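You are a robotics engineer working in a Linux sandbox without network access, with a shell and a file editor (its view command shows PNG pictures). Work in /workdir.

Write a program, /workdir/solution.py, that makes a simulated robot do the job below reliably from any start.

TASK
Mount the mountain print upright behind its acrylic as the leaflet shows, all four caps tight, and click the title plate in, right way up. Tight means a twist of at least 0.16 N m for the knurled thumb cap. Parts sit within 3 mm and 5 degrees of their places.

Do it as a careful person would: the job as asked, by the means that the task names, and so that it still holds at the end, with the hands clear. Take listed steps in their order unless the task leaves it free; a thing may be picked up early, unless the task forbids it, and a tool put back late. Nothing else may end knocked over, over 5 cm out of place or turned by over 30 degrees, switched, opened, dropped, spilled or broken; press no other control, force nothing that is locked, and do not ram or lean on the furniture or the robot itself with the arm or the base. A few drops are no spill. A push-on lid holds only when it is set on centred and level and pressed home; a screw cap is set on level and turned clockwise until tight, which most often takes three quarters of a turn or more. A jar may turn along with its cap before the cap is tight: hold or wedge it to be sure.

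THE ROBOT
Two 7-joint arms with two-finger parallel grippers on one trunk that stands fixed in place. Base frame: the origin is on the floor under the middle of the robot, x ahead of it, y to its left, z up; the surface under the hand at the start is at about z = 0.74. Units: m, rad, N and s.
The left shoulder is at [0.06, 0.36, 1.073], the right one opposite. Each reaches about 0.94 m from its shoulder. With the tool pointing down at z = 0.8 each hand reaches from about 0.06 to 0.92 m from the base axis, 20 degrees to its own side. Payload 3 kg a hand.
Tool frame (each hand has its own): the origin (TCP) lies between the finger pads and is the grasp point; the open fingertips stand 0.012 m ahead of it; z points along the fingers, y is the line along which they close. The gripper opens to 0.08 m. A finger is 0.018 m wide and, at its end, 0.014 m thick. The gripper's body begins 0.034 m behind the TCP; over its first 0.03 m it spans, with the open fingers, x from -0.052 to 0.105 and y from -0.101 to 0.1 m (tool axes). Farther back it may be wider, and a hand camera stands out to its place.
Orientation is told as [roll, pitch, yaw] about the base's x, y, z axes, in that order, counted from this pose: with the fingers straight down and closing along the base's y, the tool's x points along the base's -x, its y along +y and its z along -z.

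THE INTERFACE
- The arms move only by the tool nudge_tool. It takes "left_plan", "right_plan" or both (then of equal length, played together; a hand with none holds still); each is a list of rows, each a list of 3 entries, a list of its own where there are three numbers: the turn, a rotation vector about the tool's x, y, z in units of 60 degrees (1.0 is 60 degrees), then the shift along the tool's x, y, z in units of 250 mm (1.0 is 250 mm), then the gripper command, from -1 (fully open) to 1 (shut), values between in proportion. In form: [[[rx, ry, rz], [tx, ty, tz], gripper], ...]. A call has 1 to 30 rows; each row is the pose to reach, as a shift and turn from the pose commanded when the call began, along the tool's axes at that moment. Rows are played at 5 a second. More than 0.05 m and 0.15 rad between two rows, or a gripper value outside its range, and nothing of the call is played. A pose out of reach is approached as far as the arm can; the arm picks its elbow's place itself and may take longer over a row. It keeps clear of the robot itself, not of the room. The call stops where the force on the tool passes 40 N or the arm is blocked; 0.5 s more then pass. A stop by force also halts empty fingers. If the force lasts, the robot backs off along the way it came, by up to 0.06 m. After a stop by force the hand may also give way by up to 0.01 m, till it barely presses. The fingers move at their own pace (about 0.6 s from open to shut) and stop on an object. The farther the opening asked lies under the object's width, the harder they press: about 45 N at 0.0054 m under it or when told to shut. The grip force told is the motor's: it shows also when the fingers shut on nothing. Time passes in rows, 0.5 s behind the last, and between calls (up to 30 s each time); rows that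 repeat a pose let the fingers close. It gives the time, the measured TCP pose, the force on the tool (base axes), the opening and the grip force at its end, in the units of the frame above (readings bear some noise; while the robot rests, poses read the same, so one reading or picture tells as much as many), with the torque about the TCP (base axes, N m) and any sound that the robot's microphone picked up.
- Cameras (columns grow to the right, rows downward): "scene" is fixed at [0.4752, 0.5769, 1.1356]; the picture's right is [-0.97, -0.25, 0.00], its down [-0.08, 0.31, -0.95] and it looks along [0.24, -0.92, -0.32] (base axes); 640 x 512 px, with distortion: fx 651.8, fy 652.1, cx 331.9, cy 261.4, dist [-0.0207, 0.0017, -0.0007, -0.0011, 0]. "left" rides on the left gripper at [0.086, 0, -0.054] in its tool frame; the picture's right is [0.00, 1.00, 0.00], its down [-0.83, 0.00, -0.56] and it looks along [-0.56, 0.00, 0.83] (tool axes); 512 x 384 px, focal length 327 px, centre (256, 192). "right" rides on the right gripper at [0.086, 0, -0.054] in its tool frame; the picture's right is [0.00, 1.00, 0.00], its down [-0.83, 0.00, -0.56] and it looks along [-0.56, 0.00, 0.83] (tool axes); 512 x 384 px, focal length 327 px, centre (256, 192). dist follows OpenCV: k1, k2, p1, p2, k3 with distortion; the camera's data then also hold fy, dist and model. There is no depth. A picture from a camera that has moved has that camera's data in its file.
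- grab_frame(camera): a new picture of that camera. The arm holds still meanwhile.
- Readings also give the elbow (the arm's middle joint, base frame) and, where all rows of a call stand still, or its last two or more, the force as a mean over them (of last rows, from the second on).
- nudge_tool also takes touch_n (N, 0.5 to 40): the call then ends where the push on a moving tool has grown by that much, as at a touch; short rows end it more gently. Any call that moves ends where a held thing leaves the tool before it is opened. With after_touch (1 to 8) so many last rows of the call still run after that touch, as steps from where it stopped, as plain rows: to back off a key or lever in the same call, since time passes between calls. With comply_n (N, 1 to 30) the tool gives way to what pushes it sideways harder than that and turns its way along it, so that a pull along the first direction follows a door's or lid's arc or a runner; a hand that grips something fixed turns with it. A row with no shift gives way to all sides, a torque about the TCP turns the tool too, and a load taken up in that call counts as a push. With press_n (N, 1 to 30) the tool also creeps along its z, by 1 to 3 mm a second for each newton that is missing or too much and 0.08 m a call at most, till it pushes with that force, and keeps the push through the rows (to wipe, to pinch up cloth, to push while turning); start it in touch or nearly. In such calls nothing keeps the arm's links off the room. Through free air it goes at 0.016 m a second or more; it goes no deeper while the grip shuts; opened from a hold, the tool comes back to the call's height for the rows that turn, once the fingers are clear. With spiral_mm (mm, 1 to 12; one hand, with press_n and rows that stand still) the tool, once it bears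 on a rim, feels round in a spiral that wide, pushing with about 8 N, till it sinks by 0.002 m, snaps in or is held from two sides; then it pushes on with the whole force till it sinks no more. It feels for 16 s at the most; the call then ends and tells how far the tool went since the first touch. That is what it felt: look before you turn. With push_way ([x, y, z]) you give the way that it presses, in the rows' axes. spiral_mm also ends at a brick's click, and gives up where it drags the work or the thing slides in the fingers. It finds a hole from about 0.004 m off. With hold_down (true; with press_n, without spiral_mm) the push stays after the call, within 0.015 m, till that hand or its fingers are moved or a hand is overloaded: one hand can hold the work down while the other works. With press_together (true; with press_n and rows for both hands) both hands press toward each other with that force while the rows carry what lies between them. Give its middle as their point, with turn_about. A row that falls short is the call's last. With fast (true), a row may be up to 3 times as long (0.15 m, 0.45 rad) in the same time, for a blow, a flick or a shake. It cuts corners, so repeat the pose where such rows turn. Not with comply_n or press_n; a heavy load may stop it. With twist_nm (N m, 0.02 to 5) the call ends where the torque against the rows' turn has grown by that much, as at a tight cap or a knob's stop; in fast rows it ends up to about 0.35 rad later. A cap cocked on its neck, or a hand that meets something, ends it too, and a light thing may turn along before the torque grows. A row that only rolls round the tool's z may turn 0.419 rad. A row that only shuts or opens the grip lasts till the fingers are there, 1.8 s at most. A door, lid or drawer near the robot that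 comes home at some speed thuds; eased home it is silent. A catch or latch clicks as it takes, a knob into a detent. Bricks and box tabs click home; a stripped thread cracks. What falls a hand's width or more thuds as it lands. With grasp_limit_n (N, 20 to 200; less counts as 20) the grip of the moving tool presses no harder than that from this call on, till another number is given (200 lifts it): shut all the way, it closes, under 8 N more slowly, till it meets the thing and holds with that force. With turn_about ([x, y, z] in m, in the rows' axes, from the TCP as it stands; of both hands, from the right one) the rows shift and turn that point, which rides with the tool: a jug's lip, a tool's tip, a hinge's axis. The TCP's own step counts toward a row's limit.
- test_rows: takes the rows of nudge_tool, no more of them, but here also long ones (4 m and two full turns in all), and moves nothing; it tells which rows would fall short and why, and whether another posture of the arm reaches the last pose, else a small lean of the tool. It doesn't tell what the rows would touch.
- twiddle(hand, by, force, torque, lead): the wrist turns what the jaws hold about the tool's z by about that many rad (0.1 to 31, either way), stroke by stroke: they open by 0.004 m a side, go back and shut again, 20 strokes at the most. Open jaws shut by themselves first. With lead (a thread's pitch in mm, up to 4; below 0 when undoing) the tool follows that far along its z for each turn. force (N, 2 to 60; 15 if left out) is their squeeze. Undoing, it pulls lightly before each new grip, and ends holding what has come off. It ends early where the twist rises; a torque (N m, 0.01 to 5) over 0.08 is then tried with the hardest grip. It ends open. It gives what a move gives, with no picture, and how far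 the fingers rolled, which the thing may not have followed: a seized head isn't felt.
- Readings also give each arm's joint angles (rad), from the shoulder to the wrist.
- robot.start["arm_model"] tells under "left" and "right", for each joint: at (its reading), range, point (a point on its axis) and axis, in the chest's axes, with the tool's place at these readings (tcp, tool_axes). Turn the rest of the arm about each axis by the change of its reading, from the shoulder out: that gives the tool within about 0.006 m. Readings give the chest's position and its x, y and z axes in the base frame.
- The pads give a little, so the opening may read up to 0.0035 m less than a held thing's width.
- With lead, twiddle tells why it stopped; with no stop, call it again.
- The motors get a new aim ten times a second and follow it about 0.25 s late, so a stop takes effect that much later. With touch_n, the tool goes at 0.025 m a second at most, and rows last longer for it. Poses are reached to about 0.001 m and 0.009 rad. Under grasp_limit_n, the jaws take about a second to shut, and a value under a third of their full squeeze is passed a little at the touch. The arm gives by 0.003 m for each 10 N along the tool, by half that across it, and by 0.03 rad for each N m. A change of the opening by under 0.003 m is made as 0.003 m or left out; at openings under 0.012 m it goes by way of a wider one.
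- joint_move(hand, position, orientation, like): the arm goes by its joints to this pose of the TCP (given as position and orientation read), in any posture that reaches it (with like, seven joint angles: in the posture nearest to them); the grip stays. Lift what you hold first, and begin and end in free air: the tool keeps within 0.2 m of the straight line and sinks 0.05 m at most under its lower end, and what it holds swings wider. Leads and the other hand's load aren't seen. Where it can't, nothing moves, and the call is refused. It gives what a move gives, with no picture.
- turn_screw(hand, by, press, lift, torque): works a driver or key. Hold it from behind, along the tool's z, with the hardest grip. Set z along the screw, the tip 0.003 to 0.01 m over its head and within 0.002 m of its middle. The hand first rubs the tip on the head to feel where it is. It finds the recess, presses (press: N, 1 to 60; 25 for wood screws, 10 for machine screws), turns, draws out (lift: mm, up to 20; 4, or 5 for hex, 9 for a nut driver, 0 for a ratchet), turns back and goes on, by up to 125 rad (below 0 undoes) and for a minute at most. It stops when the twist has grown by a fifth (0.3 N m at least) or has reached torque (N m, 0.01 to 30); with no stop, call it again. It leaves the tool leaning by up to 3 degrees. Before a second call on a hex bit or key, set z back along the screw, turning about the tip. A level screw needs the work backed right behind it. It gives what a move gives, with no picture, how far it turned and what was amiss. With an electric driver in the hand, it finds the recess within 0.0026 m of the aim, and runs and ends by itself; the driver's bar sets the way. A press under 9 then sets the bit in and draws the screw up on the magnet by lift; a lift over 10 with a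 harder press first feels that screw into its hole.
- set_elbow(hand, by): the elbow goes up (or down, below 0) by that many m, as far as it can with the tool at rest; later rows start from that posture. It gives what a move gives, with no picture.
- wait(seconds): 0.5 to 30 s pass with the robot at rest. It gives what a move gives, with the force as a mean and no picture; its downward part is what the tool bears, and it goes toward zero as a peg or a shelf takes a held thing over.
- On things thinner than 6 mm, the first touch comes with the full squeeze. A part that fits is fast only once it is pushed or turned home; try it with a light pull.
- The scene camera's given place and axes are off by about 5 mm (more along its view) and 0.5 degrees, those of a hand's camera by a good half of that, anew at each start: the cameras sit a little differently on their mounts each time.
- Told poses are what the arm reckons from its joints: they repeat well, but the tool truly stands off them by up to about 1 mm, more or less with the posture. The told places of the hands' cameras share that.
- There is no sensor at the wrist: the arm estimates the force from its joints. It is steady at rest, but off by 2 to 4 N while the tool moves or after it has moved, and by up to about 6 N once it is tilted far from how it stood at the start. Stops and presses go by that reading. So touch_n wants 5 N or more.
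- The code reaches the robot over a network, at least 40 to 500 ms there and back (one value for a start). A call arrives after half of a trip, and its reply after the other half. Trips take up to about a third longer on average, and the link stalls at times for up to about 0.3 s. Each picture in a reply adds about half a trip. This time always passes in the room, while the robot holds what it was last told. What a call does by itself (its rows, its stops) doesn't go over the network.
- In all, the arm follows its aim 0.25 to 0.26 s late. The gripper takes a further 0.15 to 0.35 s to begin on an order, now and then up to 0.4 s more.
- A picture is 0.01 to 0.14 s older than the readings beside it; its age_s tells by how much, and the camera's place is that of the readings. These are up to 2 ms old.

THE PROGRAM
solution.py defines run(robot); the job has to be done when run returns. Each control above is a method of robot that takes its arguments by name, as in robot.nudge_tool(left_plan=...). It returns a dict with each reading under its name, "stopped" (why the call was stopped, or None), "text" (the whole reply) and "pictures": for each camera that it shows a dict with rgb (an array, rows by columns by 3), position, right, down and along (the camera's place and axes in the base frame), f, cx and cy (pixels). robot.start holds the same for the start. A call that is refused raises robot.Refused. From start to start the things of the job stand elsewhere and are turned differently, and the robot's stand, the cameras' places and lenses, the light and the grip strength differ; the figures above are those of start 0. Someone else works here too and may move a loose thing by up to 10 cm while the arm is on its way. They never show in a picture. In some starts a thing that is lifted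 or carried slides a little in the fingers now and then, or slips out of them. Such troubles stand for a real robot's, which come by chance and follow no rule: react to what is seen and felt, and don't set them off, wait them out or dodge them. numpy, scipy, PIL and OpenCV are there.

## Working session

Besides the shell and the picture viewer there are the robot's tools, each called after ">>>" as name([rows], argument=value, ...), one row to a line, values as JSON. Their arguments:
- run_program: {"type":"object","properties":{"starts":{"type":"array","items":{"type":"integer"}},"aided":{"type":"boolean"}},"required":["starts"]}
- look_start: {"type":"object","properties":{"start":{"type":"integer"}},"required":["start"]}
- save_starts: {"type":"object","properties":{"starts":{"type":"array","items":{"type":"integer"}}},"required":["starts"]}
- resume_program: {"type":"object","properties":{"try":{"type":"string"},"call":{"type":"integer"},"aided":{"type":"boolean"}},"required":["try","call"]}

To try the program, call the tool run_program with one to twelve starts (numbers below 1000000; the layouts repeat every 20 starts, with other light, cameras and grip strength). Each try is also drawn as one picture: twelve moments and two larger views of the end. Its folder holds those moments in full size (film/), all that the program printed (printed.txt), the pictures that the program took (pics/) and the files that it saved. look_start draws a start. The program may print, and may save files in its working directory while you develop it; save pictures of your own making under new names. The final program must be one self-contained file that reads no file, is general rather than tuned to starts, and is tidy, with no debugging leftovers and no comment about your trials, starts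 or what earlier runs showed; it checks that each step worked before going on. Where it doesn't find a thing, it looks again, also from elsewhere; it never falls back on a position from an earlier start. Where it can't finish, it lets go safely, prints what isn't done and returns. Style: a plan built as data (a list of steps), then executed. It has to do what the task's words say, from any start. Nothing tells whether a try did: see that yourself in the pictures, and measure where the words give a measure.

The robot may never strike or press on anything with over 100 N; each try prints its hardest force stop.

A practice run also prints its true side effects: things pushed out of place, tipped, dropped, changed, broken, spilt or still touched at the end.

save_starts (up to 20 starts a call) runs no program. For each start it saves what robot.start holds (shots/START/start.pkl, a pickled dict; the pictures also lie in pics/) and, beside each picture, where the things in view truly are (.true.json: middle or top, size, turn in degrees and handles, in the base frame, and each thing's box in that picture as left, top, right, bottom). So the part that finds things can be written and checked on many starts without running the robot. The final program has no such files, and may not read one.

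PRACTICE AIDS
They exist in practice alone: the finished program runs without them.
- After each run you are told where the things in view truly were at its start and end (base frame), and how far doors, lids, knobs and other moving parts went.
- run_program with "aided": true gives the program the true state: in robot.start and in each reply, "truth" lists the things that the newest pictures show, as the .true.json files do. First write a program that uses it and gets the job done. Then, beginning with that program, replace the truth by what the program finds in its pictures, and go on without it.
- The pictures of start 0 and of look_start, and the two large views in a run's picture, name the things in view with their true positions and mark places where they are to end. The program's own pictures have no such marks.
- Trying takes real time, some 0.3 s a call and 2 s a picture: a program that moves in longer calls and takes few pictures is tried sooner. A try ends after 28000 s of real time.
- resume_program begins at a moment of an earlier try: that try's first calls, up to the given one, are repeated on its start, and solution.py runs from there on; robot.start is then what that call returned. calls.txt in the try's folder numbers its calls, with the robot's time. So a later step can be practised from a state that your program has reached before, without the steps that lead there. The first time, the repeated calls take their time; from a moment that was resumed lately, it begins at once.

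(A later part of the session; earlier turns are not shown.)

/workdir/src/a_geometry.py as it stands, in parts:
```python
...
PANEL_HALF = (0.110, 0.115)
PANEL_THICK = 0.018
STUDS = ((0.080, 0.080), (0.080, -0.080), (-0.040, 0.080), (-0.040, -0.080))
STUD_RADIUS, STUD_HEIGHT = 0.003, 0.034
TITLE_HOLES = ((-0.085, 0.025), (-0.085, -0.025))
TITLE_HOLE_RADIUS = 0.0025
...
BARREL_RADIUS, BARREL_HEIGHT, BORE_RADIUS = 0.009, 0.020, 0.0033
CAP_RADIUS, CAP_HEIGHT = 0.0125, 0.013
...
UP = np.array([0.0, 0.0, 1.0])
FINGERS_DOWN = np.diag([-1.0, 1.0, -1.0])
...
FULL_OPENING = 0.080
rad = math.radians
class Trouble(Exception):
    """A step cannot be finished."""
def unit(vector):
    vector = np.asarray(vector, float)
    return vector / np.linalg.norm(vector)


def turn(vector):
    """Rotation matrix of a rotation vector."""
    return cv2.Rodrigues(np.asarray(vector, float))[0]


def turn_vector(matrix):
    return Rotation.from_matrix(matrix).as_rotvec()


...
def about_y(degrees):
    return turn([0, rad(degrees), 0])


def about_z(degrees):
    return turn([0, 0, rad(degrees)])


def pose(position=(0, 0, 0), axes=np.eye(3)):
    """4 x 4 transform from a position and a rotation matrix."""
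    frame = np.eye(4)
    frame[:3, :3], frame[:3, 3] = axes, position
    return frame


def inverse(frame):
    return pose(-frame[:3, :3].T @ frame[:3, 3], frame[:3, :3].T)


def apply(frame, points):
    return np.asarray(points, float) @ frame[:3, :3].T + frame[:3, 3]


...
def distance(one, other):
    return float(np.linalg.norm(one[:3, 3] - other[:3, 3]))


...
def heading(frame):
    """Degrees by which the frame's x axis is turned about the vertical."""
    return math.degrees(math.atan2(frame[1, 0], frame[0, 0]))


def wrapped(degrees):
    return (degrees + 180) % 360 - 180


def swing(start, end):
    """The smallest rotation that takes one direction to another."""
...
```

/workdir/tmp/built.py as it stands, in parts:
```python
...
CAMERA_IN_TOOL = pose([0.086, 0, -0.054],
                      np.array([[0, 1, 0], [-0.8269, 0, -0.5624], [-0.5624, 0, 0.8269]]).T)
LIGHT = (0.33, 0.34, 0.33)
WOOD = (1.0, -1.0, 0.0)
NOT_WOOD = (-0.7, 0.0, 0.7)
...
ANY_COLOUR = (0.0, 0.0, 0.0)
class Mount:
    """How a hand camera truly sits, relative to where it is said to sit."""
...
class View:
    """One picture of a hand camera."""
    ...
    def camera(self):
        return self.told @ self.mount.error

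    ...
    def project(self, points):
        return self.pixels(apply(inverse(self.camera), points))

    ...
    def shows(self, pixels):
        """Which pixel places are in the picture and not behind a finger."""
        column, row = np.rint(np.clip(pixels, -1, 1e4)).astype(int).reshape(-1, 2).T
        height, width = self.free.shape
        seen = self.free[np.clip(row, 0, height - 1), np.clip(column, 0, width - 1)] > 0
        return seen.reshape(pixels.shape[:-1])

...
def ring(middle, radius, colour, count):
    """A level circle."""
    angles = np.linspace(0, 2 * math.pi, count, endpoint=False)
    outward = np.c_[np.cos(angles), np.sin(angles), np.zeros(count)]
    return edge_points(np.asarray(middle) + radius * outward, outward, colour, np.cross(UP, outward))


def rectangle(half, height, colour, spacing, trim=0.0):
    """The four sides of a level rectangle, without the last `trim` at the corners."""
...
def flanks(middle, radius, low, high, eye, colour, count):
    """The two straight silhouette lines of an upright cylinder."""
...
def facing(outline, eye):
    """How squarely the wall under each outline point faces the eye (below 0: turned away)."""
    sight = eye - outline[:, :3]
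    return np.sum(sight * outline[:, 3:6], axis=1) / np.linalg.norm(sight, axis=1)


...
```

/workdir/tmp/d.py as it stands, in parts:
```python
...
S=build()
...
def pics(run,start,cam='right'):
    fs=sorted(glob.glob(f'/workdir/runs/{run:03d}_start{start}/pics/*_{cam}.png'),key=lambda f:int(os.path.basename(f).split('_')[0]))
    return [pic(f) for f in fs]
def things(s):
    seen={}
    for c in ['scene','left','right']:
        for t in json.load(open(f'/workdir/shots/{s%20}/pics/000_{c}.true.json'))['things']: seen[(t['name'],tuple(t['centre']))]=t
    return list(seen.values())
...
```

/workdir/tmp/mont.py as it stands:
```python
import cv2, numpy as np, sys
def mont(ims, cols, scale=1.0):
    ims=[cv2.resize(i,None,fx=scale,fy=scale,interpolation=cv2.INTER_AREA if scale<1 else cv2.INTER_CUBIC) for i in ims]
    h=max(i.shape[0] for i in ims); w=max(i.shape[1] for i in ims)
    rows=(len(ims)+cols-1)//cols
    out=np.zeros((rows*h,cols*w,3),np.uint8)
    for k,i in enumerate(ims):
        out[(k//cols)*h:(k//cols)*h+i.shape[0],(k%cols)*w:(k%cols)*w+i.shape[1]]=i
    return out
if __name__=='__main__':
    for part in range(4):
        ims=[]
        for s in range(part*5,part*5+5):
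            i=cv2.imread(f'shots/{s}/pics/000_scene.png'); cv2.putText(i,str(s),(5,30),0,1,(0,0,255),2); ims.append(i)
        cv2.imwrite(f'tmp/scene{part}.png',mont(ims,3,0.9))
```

>>> run_program(starts=[0], aided=true)

```text
start 0: the program ran to its end; ended at 1 s after 4 calls; force stops 0; side effects: none; picture: runs/011_start0/film.png
truly, at the start (base frame, m): spacer barrel middle [0.741, -0.169, 0.759], turned -26.0 degrees; spacer barrel middle [0.663, -0.078, 0.759], turned 93.0 degrees; spacer barrel middle [0.709, 0.099, 0.759], turned -94.0 degrees; spacer barrel middle [0.77, 0.069, 0.759], turned 142.0 degrees; mountain print middle [0.805, -0.037, 0.775], turned -90.0 degrees; acrylic cover middle [0.805, -0.617, 0.775], turned -90.0 degrees; knurled thumb cap middle [0.645, -0.527, 0.755], turned -90.0 degrees; knurled thumb cap middle [0.629, -0.576, 0.755], turned 91.0 degrees; knurled thumb cap middle [0.645, -0.647, 0.755], turned -90.0 degrees; knurled thumb cap middle [0.645, -0.707, 0.755], turned -90.0 degrees; title plate middle [0.604, -0.377, 0.752], turned 1.0 degrees
truly, at the end (base frame, m): spacer barrel middle [0.741, -0.169, 0.759], turned -26.0 degrees; spacer barrel middle [0.663, -0.078, 0.759], turned 93.0 degrees; spacer barrel middle [0.709, 0.099, 0.759], turned -94.0 degrees; spacer barrel middle [0.77, 0.069, 0.759], turned 142.0 degrees; mountain print middle [0.805, -0.037, 0.775], turned -90.0 degrees; acrylic cover middle [0.805, -0.617, 0.775], turned -90.0 degrees; knurled thumb cap middle [0.645, -0.527, 0.755], turned -90.0 degrees; knurled thumb cap middle [0.629, -0.576, 0.755], turned 91.0 degrees; knurled thumb cap middle [0.645, -0.647, 0.755], turned -90.0 degrees; knurled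 thumb cap middle [0.645, -0.707, 0.755], turned -90.0 degrees; title plate middle [0.604, -0.377, 0.752], turned 1.0 degrees
0.755], 'size': [0.025, 0.025, 0.013], 'yaw': -90.0, 'tilt': 0, 'foot_top_z': [0.749, 0.762]}, {'name': 'knurled thumb cap', 'centre': [0.645, -0.707, 0.755], 'size': [0.025, 0.025, 0.013], 'yaw': -90.0, 'tilt': 0, 'foot_top_z': [0.749, 0.762]}, {'name': 'title plate', 'centre': [0.604, -0.377, 0.752], 'size': [0.072, 0.022, 0.016], 'yaw': 1.0, 'tilt': 10, 'foot_top_z': [0.738, 0.767]}]}
{'stopped': None, 'text': 'right hand would fall short: row 3 (row 3: the arm is stretched; short by 0.004 m and 0.0 rad; no clear posture reaches the last pose from here; it does with the tool turned by [0.367, -0.367, 0.0] rad about the base axes)', 'right hand would fall short': 'row 3 (row 3: the arm is stretched; short by 0.004 m and 0.0 rad; no clear posture reaches the last pose from here; it does with the tool turned by [0.367, -0.367, 0.0] rad about the base axes)', 'truth': [{'name': 'spacer barrel', 'centre': [0.741, -0.169, 0.759], 'size': [0.018, 0.018, 0.02], 'yaw': -26.0, 'tilt': 0, 'foot_top_z': [0.749, 0.769]}, {'name': 'spacer barrel', 'centre': [0.663, -0.078, 0.759], 'size': [0.018, 0.018, 0.02], 'yaw': 93.0, 'tilt': 0, 'foot_top_z': [0.749, 0.769]}, {'name': 'spacer barrel', 'centre': [0.709, 0.099, 0.759], 'size': [0.018, 0.018, 0.02], 'yaw': -94.0, 'tilt': 0, 'foot_top_z': [0.749, 0.769]}, {'name': 'spacer barrel', 'centre': [0.77, 0.069, 0.759], 'size': [0.018, 0.018, 0.02], 'yaw': 142.0, 'tilt': 0, 'foot_top_z': [0.749, 0.769]}, {'name': 'mountain print', 'centre': [0.805, -0.037, 0.775], 'size': [0.19, 0.15, 0.003], 'yaw': -90.0, 'tilt': 0, 'foot_top_z': [0.774, 0.777]}, {'name': 'acrylic cover', 'centre': [0.805, -0.617, 0.775], 'size':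 [0.19, 0.15, 0.003], 'yaw': -90.0, 'tilt': 0, 'foot_top_z': [0.774, 0.777]}, {'name': 'knurled thumb cap', 'centre': [0.645, -0.527, 0.755], 'size': [0.025, 0.025, 0.013], 'yaw': -90.0, 'tilt': 0, 'foot_top_z': [0.749, 0.762]}, {'name': 'knurled thumb cap', 'centre': [0.629, -0.576, 0.755], 'size': [0.025, 0.025, 0.013], 'yaw': 91.0, 'tilt': 0, 'foot_top_z': [0.749, 0.762]}, {'name': 'knurled thumb cap', 'centre': [0.645, -0.647, 0.755], 'size': [0.025, 0.025, 0.013], 'yaw': -90.0, 'tilt': 0, 'foot_top_z': [0.749, 0.762]}, {'name': 'knurled thumb cap', 'centre': [0.645, -0.707, 0.755], 'size': [0.025, 0.025, 0.013], 'yaw': -90.0, 'tilt': 0, 'foot_top_z': [0.749, 0.762]}, {'name': 'title plate', 'centre': [0.604, -0.377, 0.752], 'size': [0.072, 0.022, 0.016], 'yaw': 1.0, 'tilt': 10, 'foot_top_z': [0.738, 0.767]}]}
```

```bash
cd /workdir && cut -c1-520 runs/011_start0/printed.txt
```

```text
{'stopped': None, 'text': 'every row is in reach', 'every row is in reach': '', 'truth': [{'name': 'spacer barrel', 'centre': [0.741, -0.169, 0.759], 'size': [0.018, 0.018, 0.02], 'yaw': -26.0, 'tilt': 0, 'foot_top_z': [0.749, 0.769]}, {'name': 'spacer barrel', 'centre': [0.663, -0.078, 0.759], 'size': [0.018, 0.018, 0.02], 'yaw': 93.0, 'tilt': 0, 'foot_top_z': [0.749, 0.769]}, {'name': 'spacer barrel', 'centre': [0.709, 0.099, 0.759], 'size': [0.018, 0.018, 0.02], 'yaw': -94.0, 'tilt': 0, 'foot_top_z': [0.749, 0.7
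{'stopped': None, 'text': 'right hand would fall short: row 3 (row 3: the arm is stretched; short by 0.101 m and 0.0 rad; no clear posture reaches the last pose from here)', 'right hand would fall short': 'row 3 (row 3: the arm is stretched; short by 0.101 m and 0.0 rad; no clear posture reaches the last pose from here)', 'truth': [{'name': 'spacer barrel', 'centre': [0.741, -0.169, 0.759], 'size': [0.018, 0.018, 0.02], 'yaw': -26.0, 'tilt': 0, 'foot_top_z': [0.749, 0.769]}, {'name': 'spacer barrel', 'centre': [0.6
{'stopped': None, 'text': 'every row is in reach', 'every row is in reach': '', 'truth': [{'name': 'spacer barrel', 'centre': [0.741, -0.169, 0.759], 'size': [0.018, 0.018, 0.02], 'yaw': -26.0, 'tilt': 0, 'foot_top_z': [0.749, 0.769]}, {'name': 'spacer barrel', 'centre': [0.663, -0.078, 0.759], 'size': [0.018, 0.018, 0.02], 'yaw': 93.0, 'tilt': 0, 'foot_top_z': [0.749, 0.769]}, {'name': 'spacer barrel', 'centre': [0.709, 0.099, 0.759], 'size': [0.018, 0.018, 0.02], 'yaw': -94.0, 'tilt': 0, 'foot_top_z': [0.749, 0.7
{'stopped': None, 'text': 'right hand would fall short: row 3 (row 3: the arm is stretched; short by 0.004 m and 0.0 rad; no clear posture reaches the last pose from here; it does with the tool turned by [0.367, -0.367, 0.0] rad about the base axes)', 'right hand would fall short': 'row 3 (row 3: the arm is stretched; short by 0.004 m and 0.0 rad; no clear posture reaches the last pose from here; it does with the tool turned by [0.367, -0.367, 0.0] rad about the base axes)', 'truth': [{'name': 'spacer barrel', 'cen
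```

```bash
cd /workdir && python - <<'E'
import re
f='src/a_geometry.py'; s=open(f).read()
s=s.replace("PANEL_THICK = 0.018","PANEL_THICK = 0.017").replace("STUD_RADIUS, STUD_HEIGHT = 0.003, 0.034","STUD_RADIUS, STUD_HEIGHT = 0.003, 0.035")
open(f,'w').write(s)
E
cat > src/c_arm.py <<'E'
# ---------------------------------------------------------------------------
# The arms
# ---------------------------------------------------------------------------
SHOULDER = np.array([0.06, 0.36, 1.073])
WRIST_BACK, WRIST_ASIDE, WRIST_REACH = 0.207, 0.088, 0.719
WRIST_MIDDLE, WRIST_ROOM = 45, 150
SHUT = 0.0


def hand_axes(yaw, lean=0.0):
    """Fingers down, turned by yaw, then leant about the closing line (above 0: the camera rises)."""
    return about_z(yaw) @ about_y(lean) @ FINGERS_DOWN


def camera_pose(eye, target):
    """The tool pose that puts the hand camera at eye, looking at target with a level horizon."""
    along = unit(np.asarray(target) - eye)
    right = unit(np.cross(UP, along))
    return pose(eye, np.c_[right, np.cross(along, right), along]) @ inverse(CAMERA_IN_TOOL)


def looking_at(target, axes, span):
    """The tool pose with these axes whose camera has the target in mid-picture, span away."""
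    return pose(target - axes @ apply(CAMERA_IN_TOOL, [0, 0, span]), axes)


class Arm:
    """One arm with its gripper and hand camera."""

    def __init__(self, robot, side):
        self.robot, self.side = robot, side
        self.mirror = 1 if side == "right" else -1
        self.shoulder = SHOULDER * [1, -self.mirror, 1]
        self.mount = Mount()
        self.read(robot.start)
        self.asked = min(self.opening, FULL_OPENING)

    def read(self, reply):
        def reading(name):
            return np.array(reply[f"{self.side}_{name}"], float)

        axes = Rotation.from_euler("xyz", reading("orientation")).as_matrix() @ FINGERS_DOWN
        self.tool = self.aim = pose(reading("position"), axes)
        self.opening = float(reading("gripper_width"))
        self.force, self.moment = reading("force"), reading("moment")
        self.text = reply["text"]
        return reply["stopped"]

    def bearing(self, point):
        """Degrees at which a point lies, seen from the shoulder."""
        x, y = (point - self.shoulder)[:2]
        return math.degrees(math.atan2(y, x))

    def stretch(self, tool):
        """How far the wrist has to be from the shoulder for this pose."""
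        flange = tool[:3, 3] - WRIST_BACK * tool[:3, 2] - self.shoulder
        along = flange @ tool[:3, 2]
        return math.hypot(np.linalg.norm(flange - along * tool[:3, 2]) - WRIST_ASIDE, along)

    def winding(self, tool):
        """The hand's lean as a rotation vector, and its yaw counted from the middle of the wrist's range."""
        lean = swing(-UP, tool[:3, 2])
        yaw = heading(lean.T @ tool[:3, :3] @ FINGERS_DOWN)
        return turn_vector(lean), wrapped(yaw - self.bearing(tool[:3, 3]) - self.mirror * WRIST_MIDDLE)

    def within_range(self, tool):
        return self.stretch(tool) < WRIST_REACH and abs(self.winding(tool)[1]) < WRIST_ROOM

    def line(self, start, end, step=0.03, twist=0.11):
        """Poses along a straight line; the hand turns the way round that the wrist has room for."""
        ends = []
        for tool in (start, end):
            lean, wound = self.winding(tool)
            ends.append(np.r_[tool[:3, 3], lean, rad(wound + self.bearing(tool[:3, 3]) + self.mirror * WRIST_MIDDLE)])
        change = ends[1] - ends[0]
        if np.linalg.norm(turn_vector(start[:3, :3].T @ end[:3, :3])) < 0.3:
            change[6] = rad(wrapped(math.degrees(change[6])))
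        count = max(1, math.ceil(np.linalg.norm(change[:3]) / step), math.ceil(np.linalg.norm(change[3:]) / twist))
        states = [ends[0] + change * k / count for k in range(1, count + 1)]
        return [pose(s[:3], turn(s[3:6]) @ turn(UP * s[6]) @ FINGERS_DOWN) for s in states]

    def route(self, waypoints, step=0.03, twist=0.11):
        """Poses from where the tool stands through all waypoints."""
        return [tool for start, end in zip([self.tool] + waypoints, waypoints) for tool in self.line(start, end, step, twist)]

    def _plan(self, poses):
        back = inverse(self.aim)
        grip = float(np.clip(1 - 2 * self.asked / FULL_OPENING, -1, 1))
        rows = [[(turn_vector((back @ tool)[:3, :3]) / rad(60)).tolist(), ((back @ tool)[:3, 3] / 0.25).tolist(), grip]
                for tool in poses]
        return {f"{self.side}_plan": rows}

    def can_pass(self, waypoints):
        """Whether the robot says that it reaches every pose on the route."""
        poses = self.route(waypoints, 0.1, 0.5)
        keep = np.unique(np.linspace(0, len(poses) - 1, 30).round().astype(int))
        try:
            reply = self.robot.test_rows(**self._plan([poses[k] for k in keep]))
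        except self.robot.Refused:
            return False
        return "fall short" not in reply["text"]

    def play(self, poses, opening=None, **options):
        """Run through poses, counted from the last aim. Returns why the arm stopped, or None."""
        if opening is not None:
            self.asked = opening
        for first in range(0, len(poses), 30):
            part = poses[first:first + 30]
            stopped = self.read(self.robot.nudge_tool(**self._plan(part), **options))
            if stopped:
                return stopped
            if "press_n" not in options and "comply_n" not in options:
                self.aim = part[-1]
        return None

    def move(self, *waypoints, opening=None, step=0.03, twist=0.11, **options):
        """Go from where the tool is measured to stand. Returns why the arm stopped, or None."""
        self.aim = self.tool
        poses = self.route(list(waypoints), step, twist)
        return self.play(poses + poses[-1:], opening, **options)

    def go(self, *waypoints, opening=None, step=0.03, twist=0.11):
        """Move through free air; after a stop, go on slowly toward the last waypoints."""
        waypoints = list(waypoints)
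        for _ in range(3):
            start = self.tool
            stopped = self.move(*waypoints, opening=opening, step=step, twist=twist)
            if not stopped:
                return
            detours = [distance(a, self.tool) + distance(self.tool, b) - distance(a, b)
                       for a, b in zip([start] + waypoints, waypoints)]
            waypoints, step, twist = waypoints[int(np.argmin(detours)):], step / 2, twist / 2
        raise Trouble(f"the {self.side} arm was stopped: {stopped}")

    def settle(self, target, tolerance=0.0003):
        """Take out the small error that a move leaves."""
        for _ in range(3):
            error = inverse(self.tool) @ target
            if np.linalg.norm(error[:3, 3]) < tolerance and np.linalg.norm(turn_vector(error[:3, :3])) < 10 * tolerance:
                return
            self.move(target)

    def grip(self, opening, **options):
        """Move only the fingers."""
        self.play([self.aim] * 3, opening, **options)

    def look(self):
        picture = self.robot.grab_frame(camera=self.side)["pictures"][self.side]
        return View(picture, self.mount, self.opening)


E
cat > src/d_shapes.py <<'E'
# ---------------------------------------------------------------------------
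# Outlines of the parts, each in its own frame and as seen from an eye
# ---------------------------------------------------------------------------
DARK = tuple(-share for share in LIGHT)


def panel_outline(eye):
    top = rectangle(PANEL_HALF, 0, WOOD, 0.006, trim=0.03)
    parts = [top[facing(top, eye) < -0.03]]
    parts += [ring((*hole, 0), TITLE_HOLE_RADIUS, DARK, 12) for hole in TITLE_HOLES]
    parts += [flanks(np.array(stud), 0.95 * STUD_RADIUS, 0.005, 0.029, eye, NOT_WOOD, 6) for stud in STUDS]
    return np.vstack(parts)


def tube_outline(eye, radius, length, bore, with_wall):
    """A cylinder about the z axis: the end that faces the eye, its bore, and the wall's silhouette."""
    end = UP * math.copysign(length / 2, eye[2])
    face_on = (abs(eye[2]) - length / 2) / np.linalg.norm(eye)
    rim = ring(end, radius, ANY_COLOUR, 24)
    parts = [rim if face_on > 0.15 else rim[facing(rim, eye) > 0]]
    if bore and face_on > 0.35:
        parts.append(ring(end, bore, DARK, 14))
    if with_wall and face_on < 0.95:
        far_rim = ring(-end, radius, ANY_COLOUR, 24)
        parts.append(far_rim[facing(far_rim, eye) > 0.1])
        parts.append(flanks(np.zeros(2), radius, -0.4 * length, 0.4 * length, eye, ANY_COLOUR, 6))
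    return np.vstack(parts)


def barrel_top_outline(eye):
    return tube_outline(eye, BARREL_RADIUS, BARREL_HEIGHT, BORE_RADIUS, False)


def barrel_outline(eye):
    return tube_outline(eye, BARREL_RADIUS, BARREL_HEIGHT, BORE_RADIUS, True)


def cap_top_outline(eye):
    return tube_outline(eye, CAP_RADIUS, CAP_HEIGHT, 0, False)


def cap_outline(eye):
    return tube_outline(eye, CAP_RADIUS, CAP_HEIGHT, 0, True)


E
cd tmp && cat > m2.py <<'E'
from d import *
ims=[]
for s in [0,4,8,10,16,17]:
    m=S.Mount(); V=[S.View(p,m,0.08) for p in pics(10,s)]
    for t in things(s):
        if t['name'][:4] in('knur','spac'):
            c=np.array(t['centre']); best=None
            for v in V[2:]:
                px=v.project(c[None])
                if v.shows(px)[0] and 30<px[0,0]<480 and 30<px[0,1]<354:
                    d=S.apply(S.inverse(v.camera),c)[2]
                    if best is None or d<best[0]: best=(d,v,px[0].astype(int))
            if best:
                d,v,p=best; ims.append(np.clip(v.rgb[p[1]-30:p[1]+30,p[0]-30:p[0]+30,::-1][::-1,::-1],0,255).astype(np.uint8))
cv2.imwrite('a.png',mont(ims,8,3.2))
E
python m2.py
```

```text
(no output)
```

View /workdir/tmp/a.png

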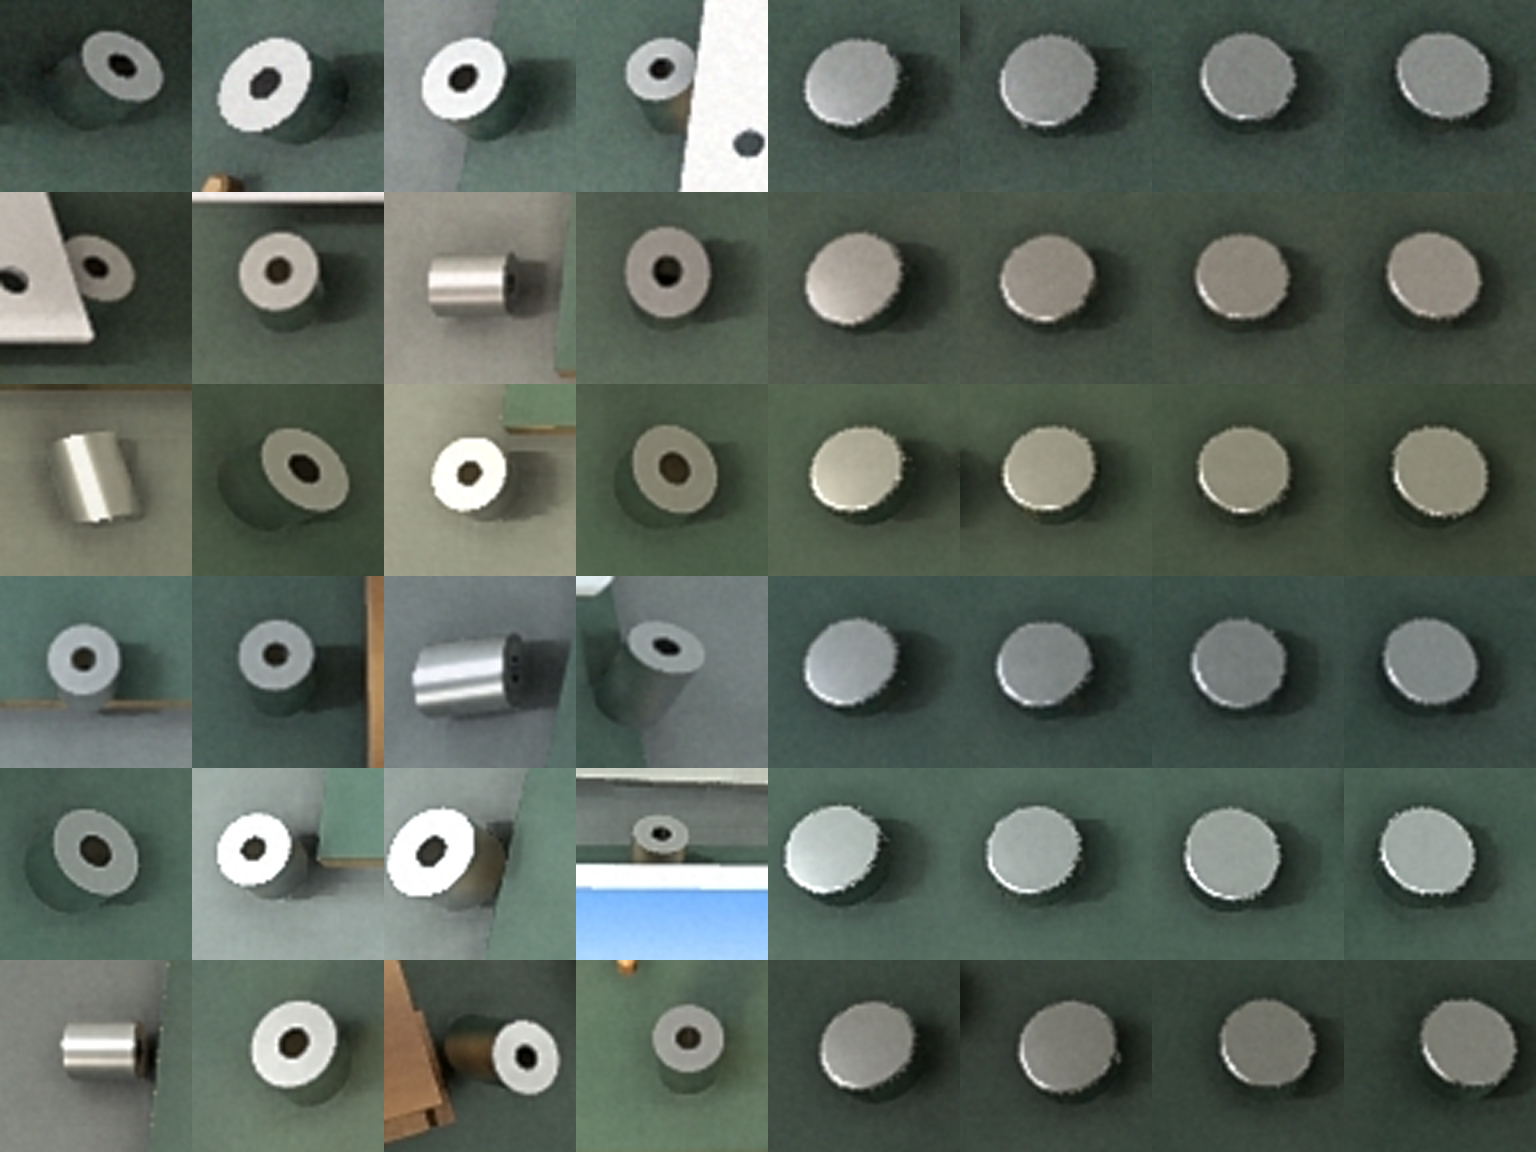

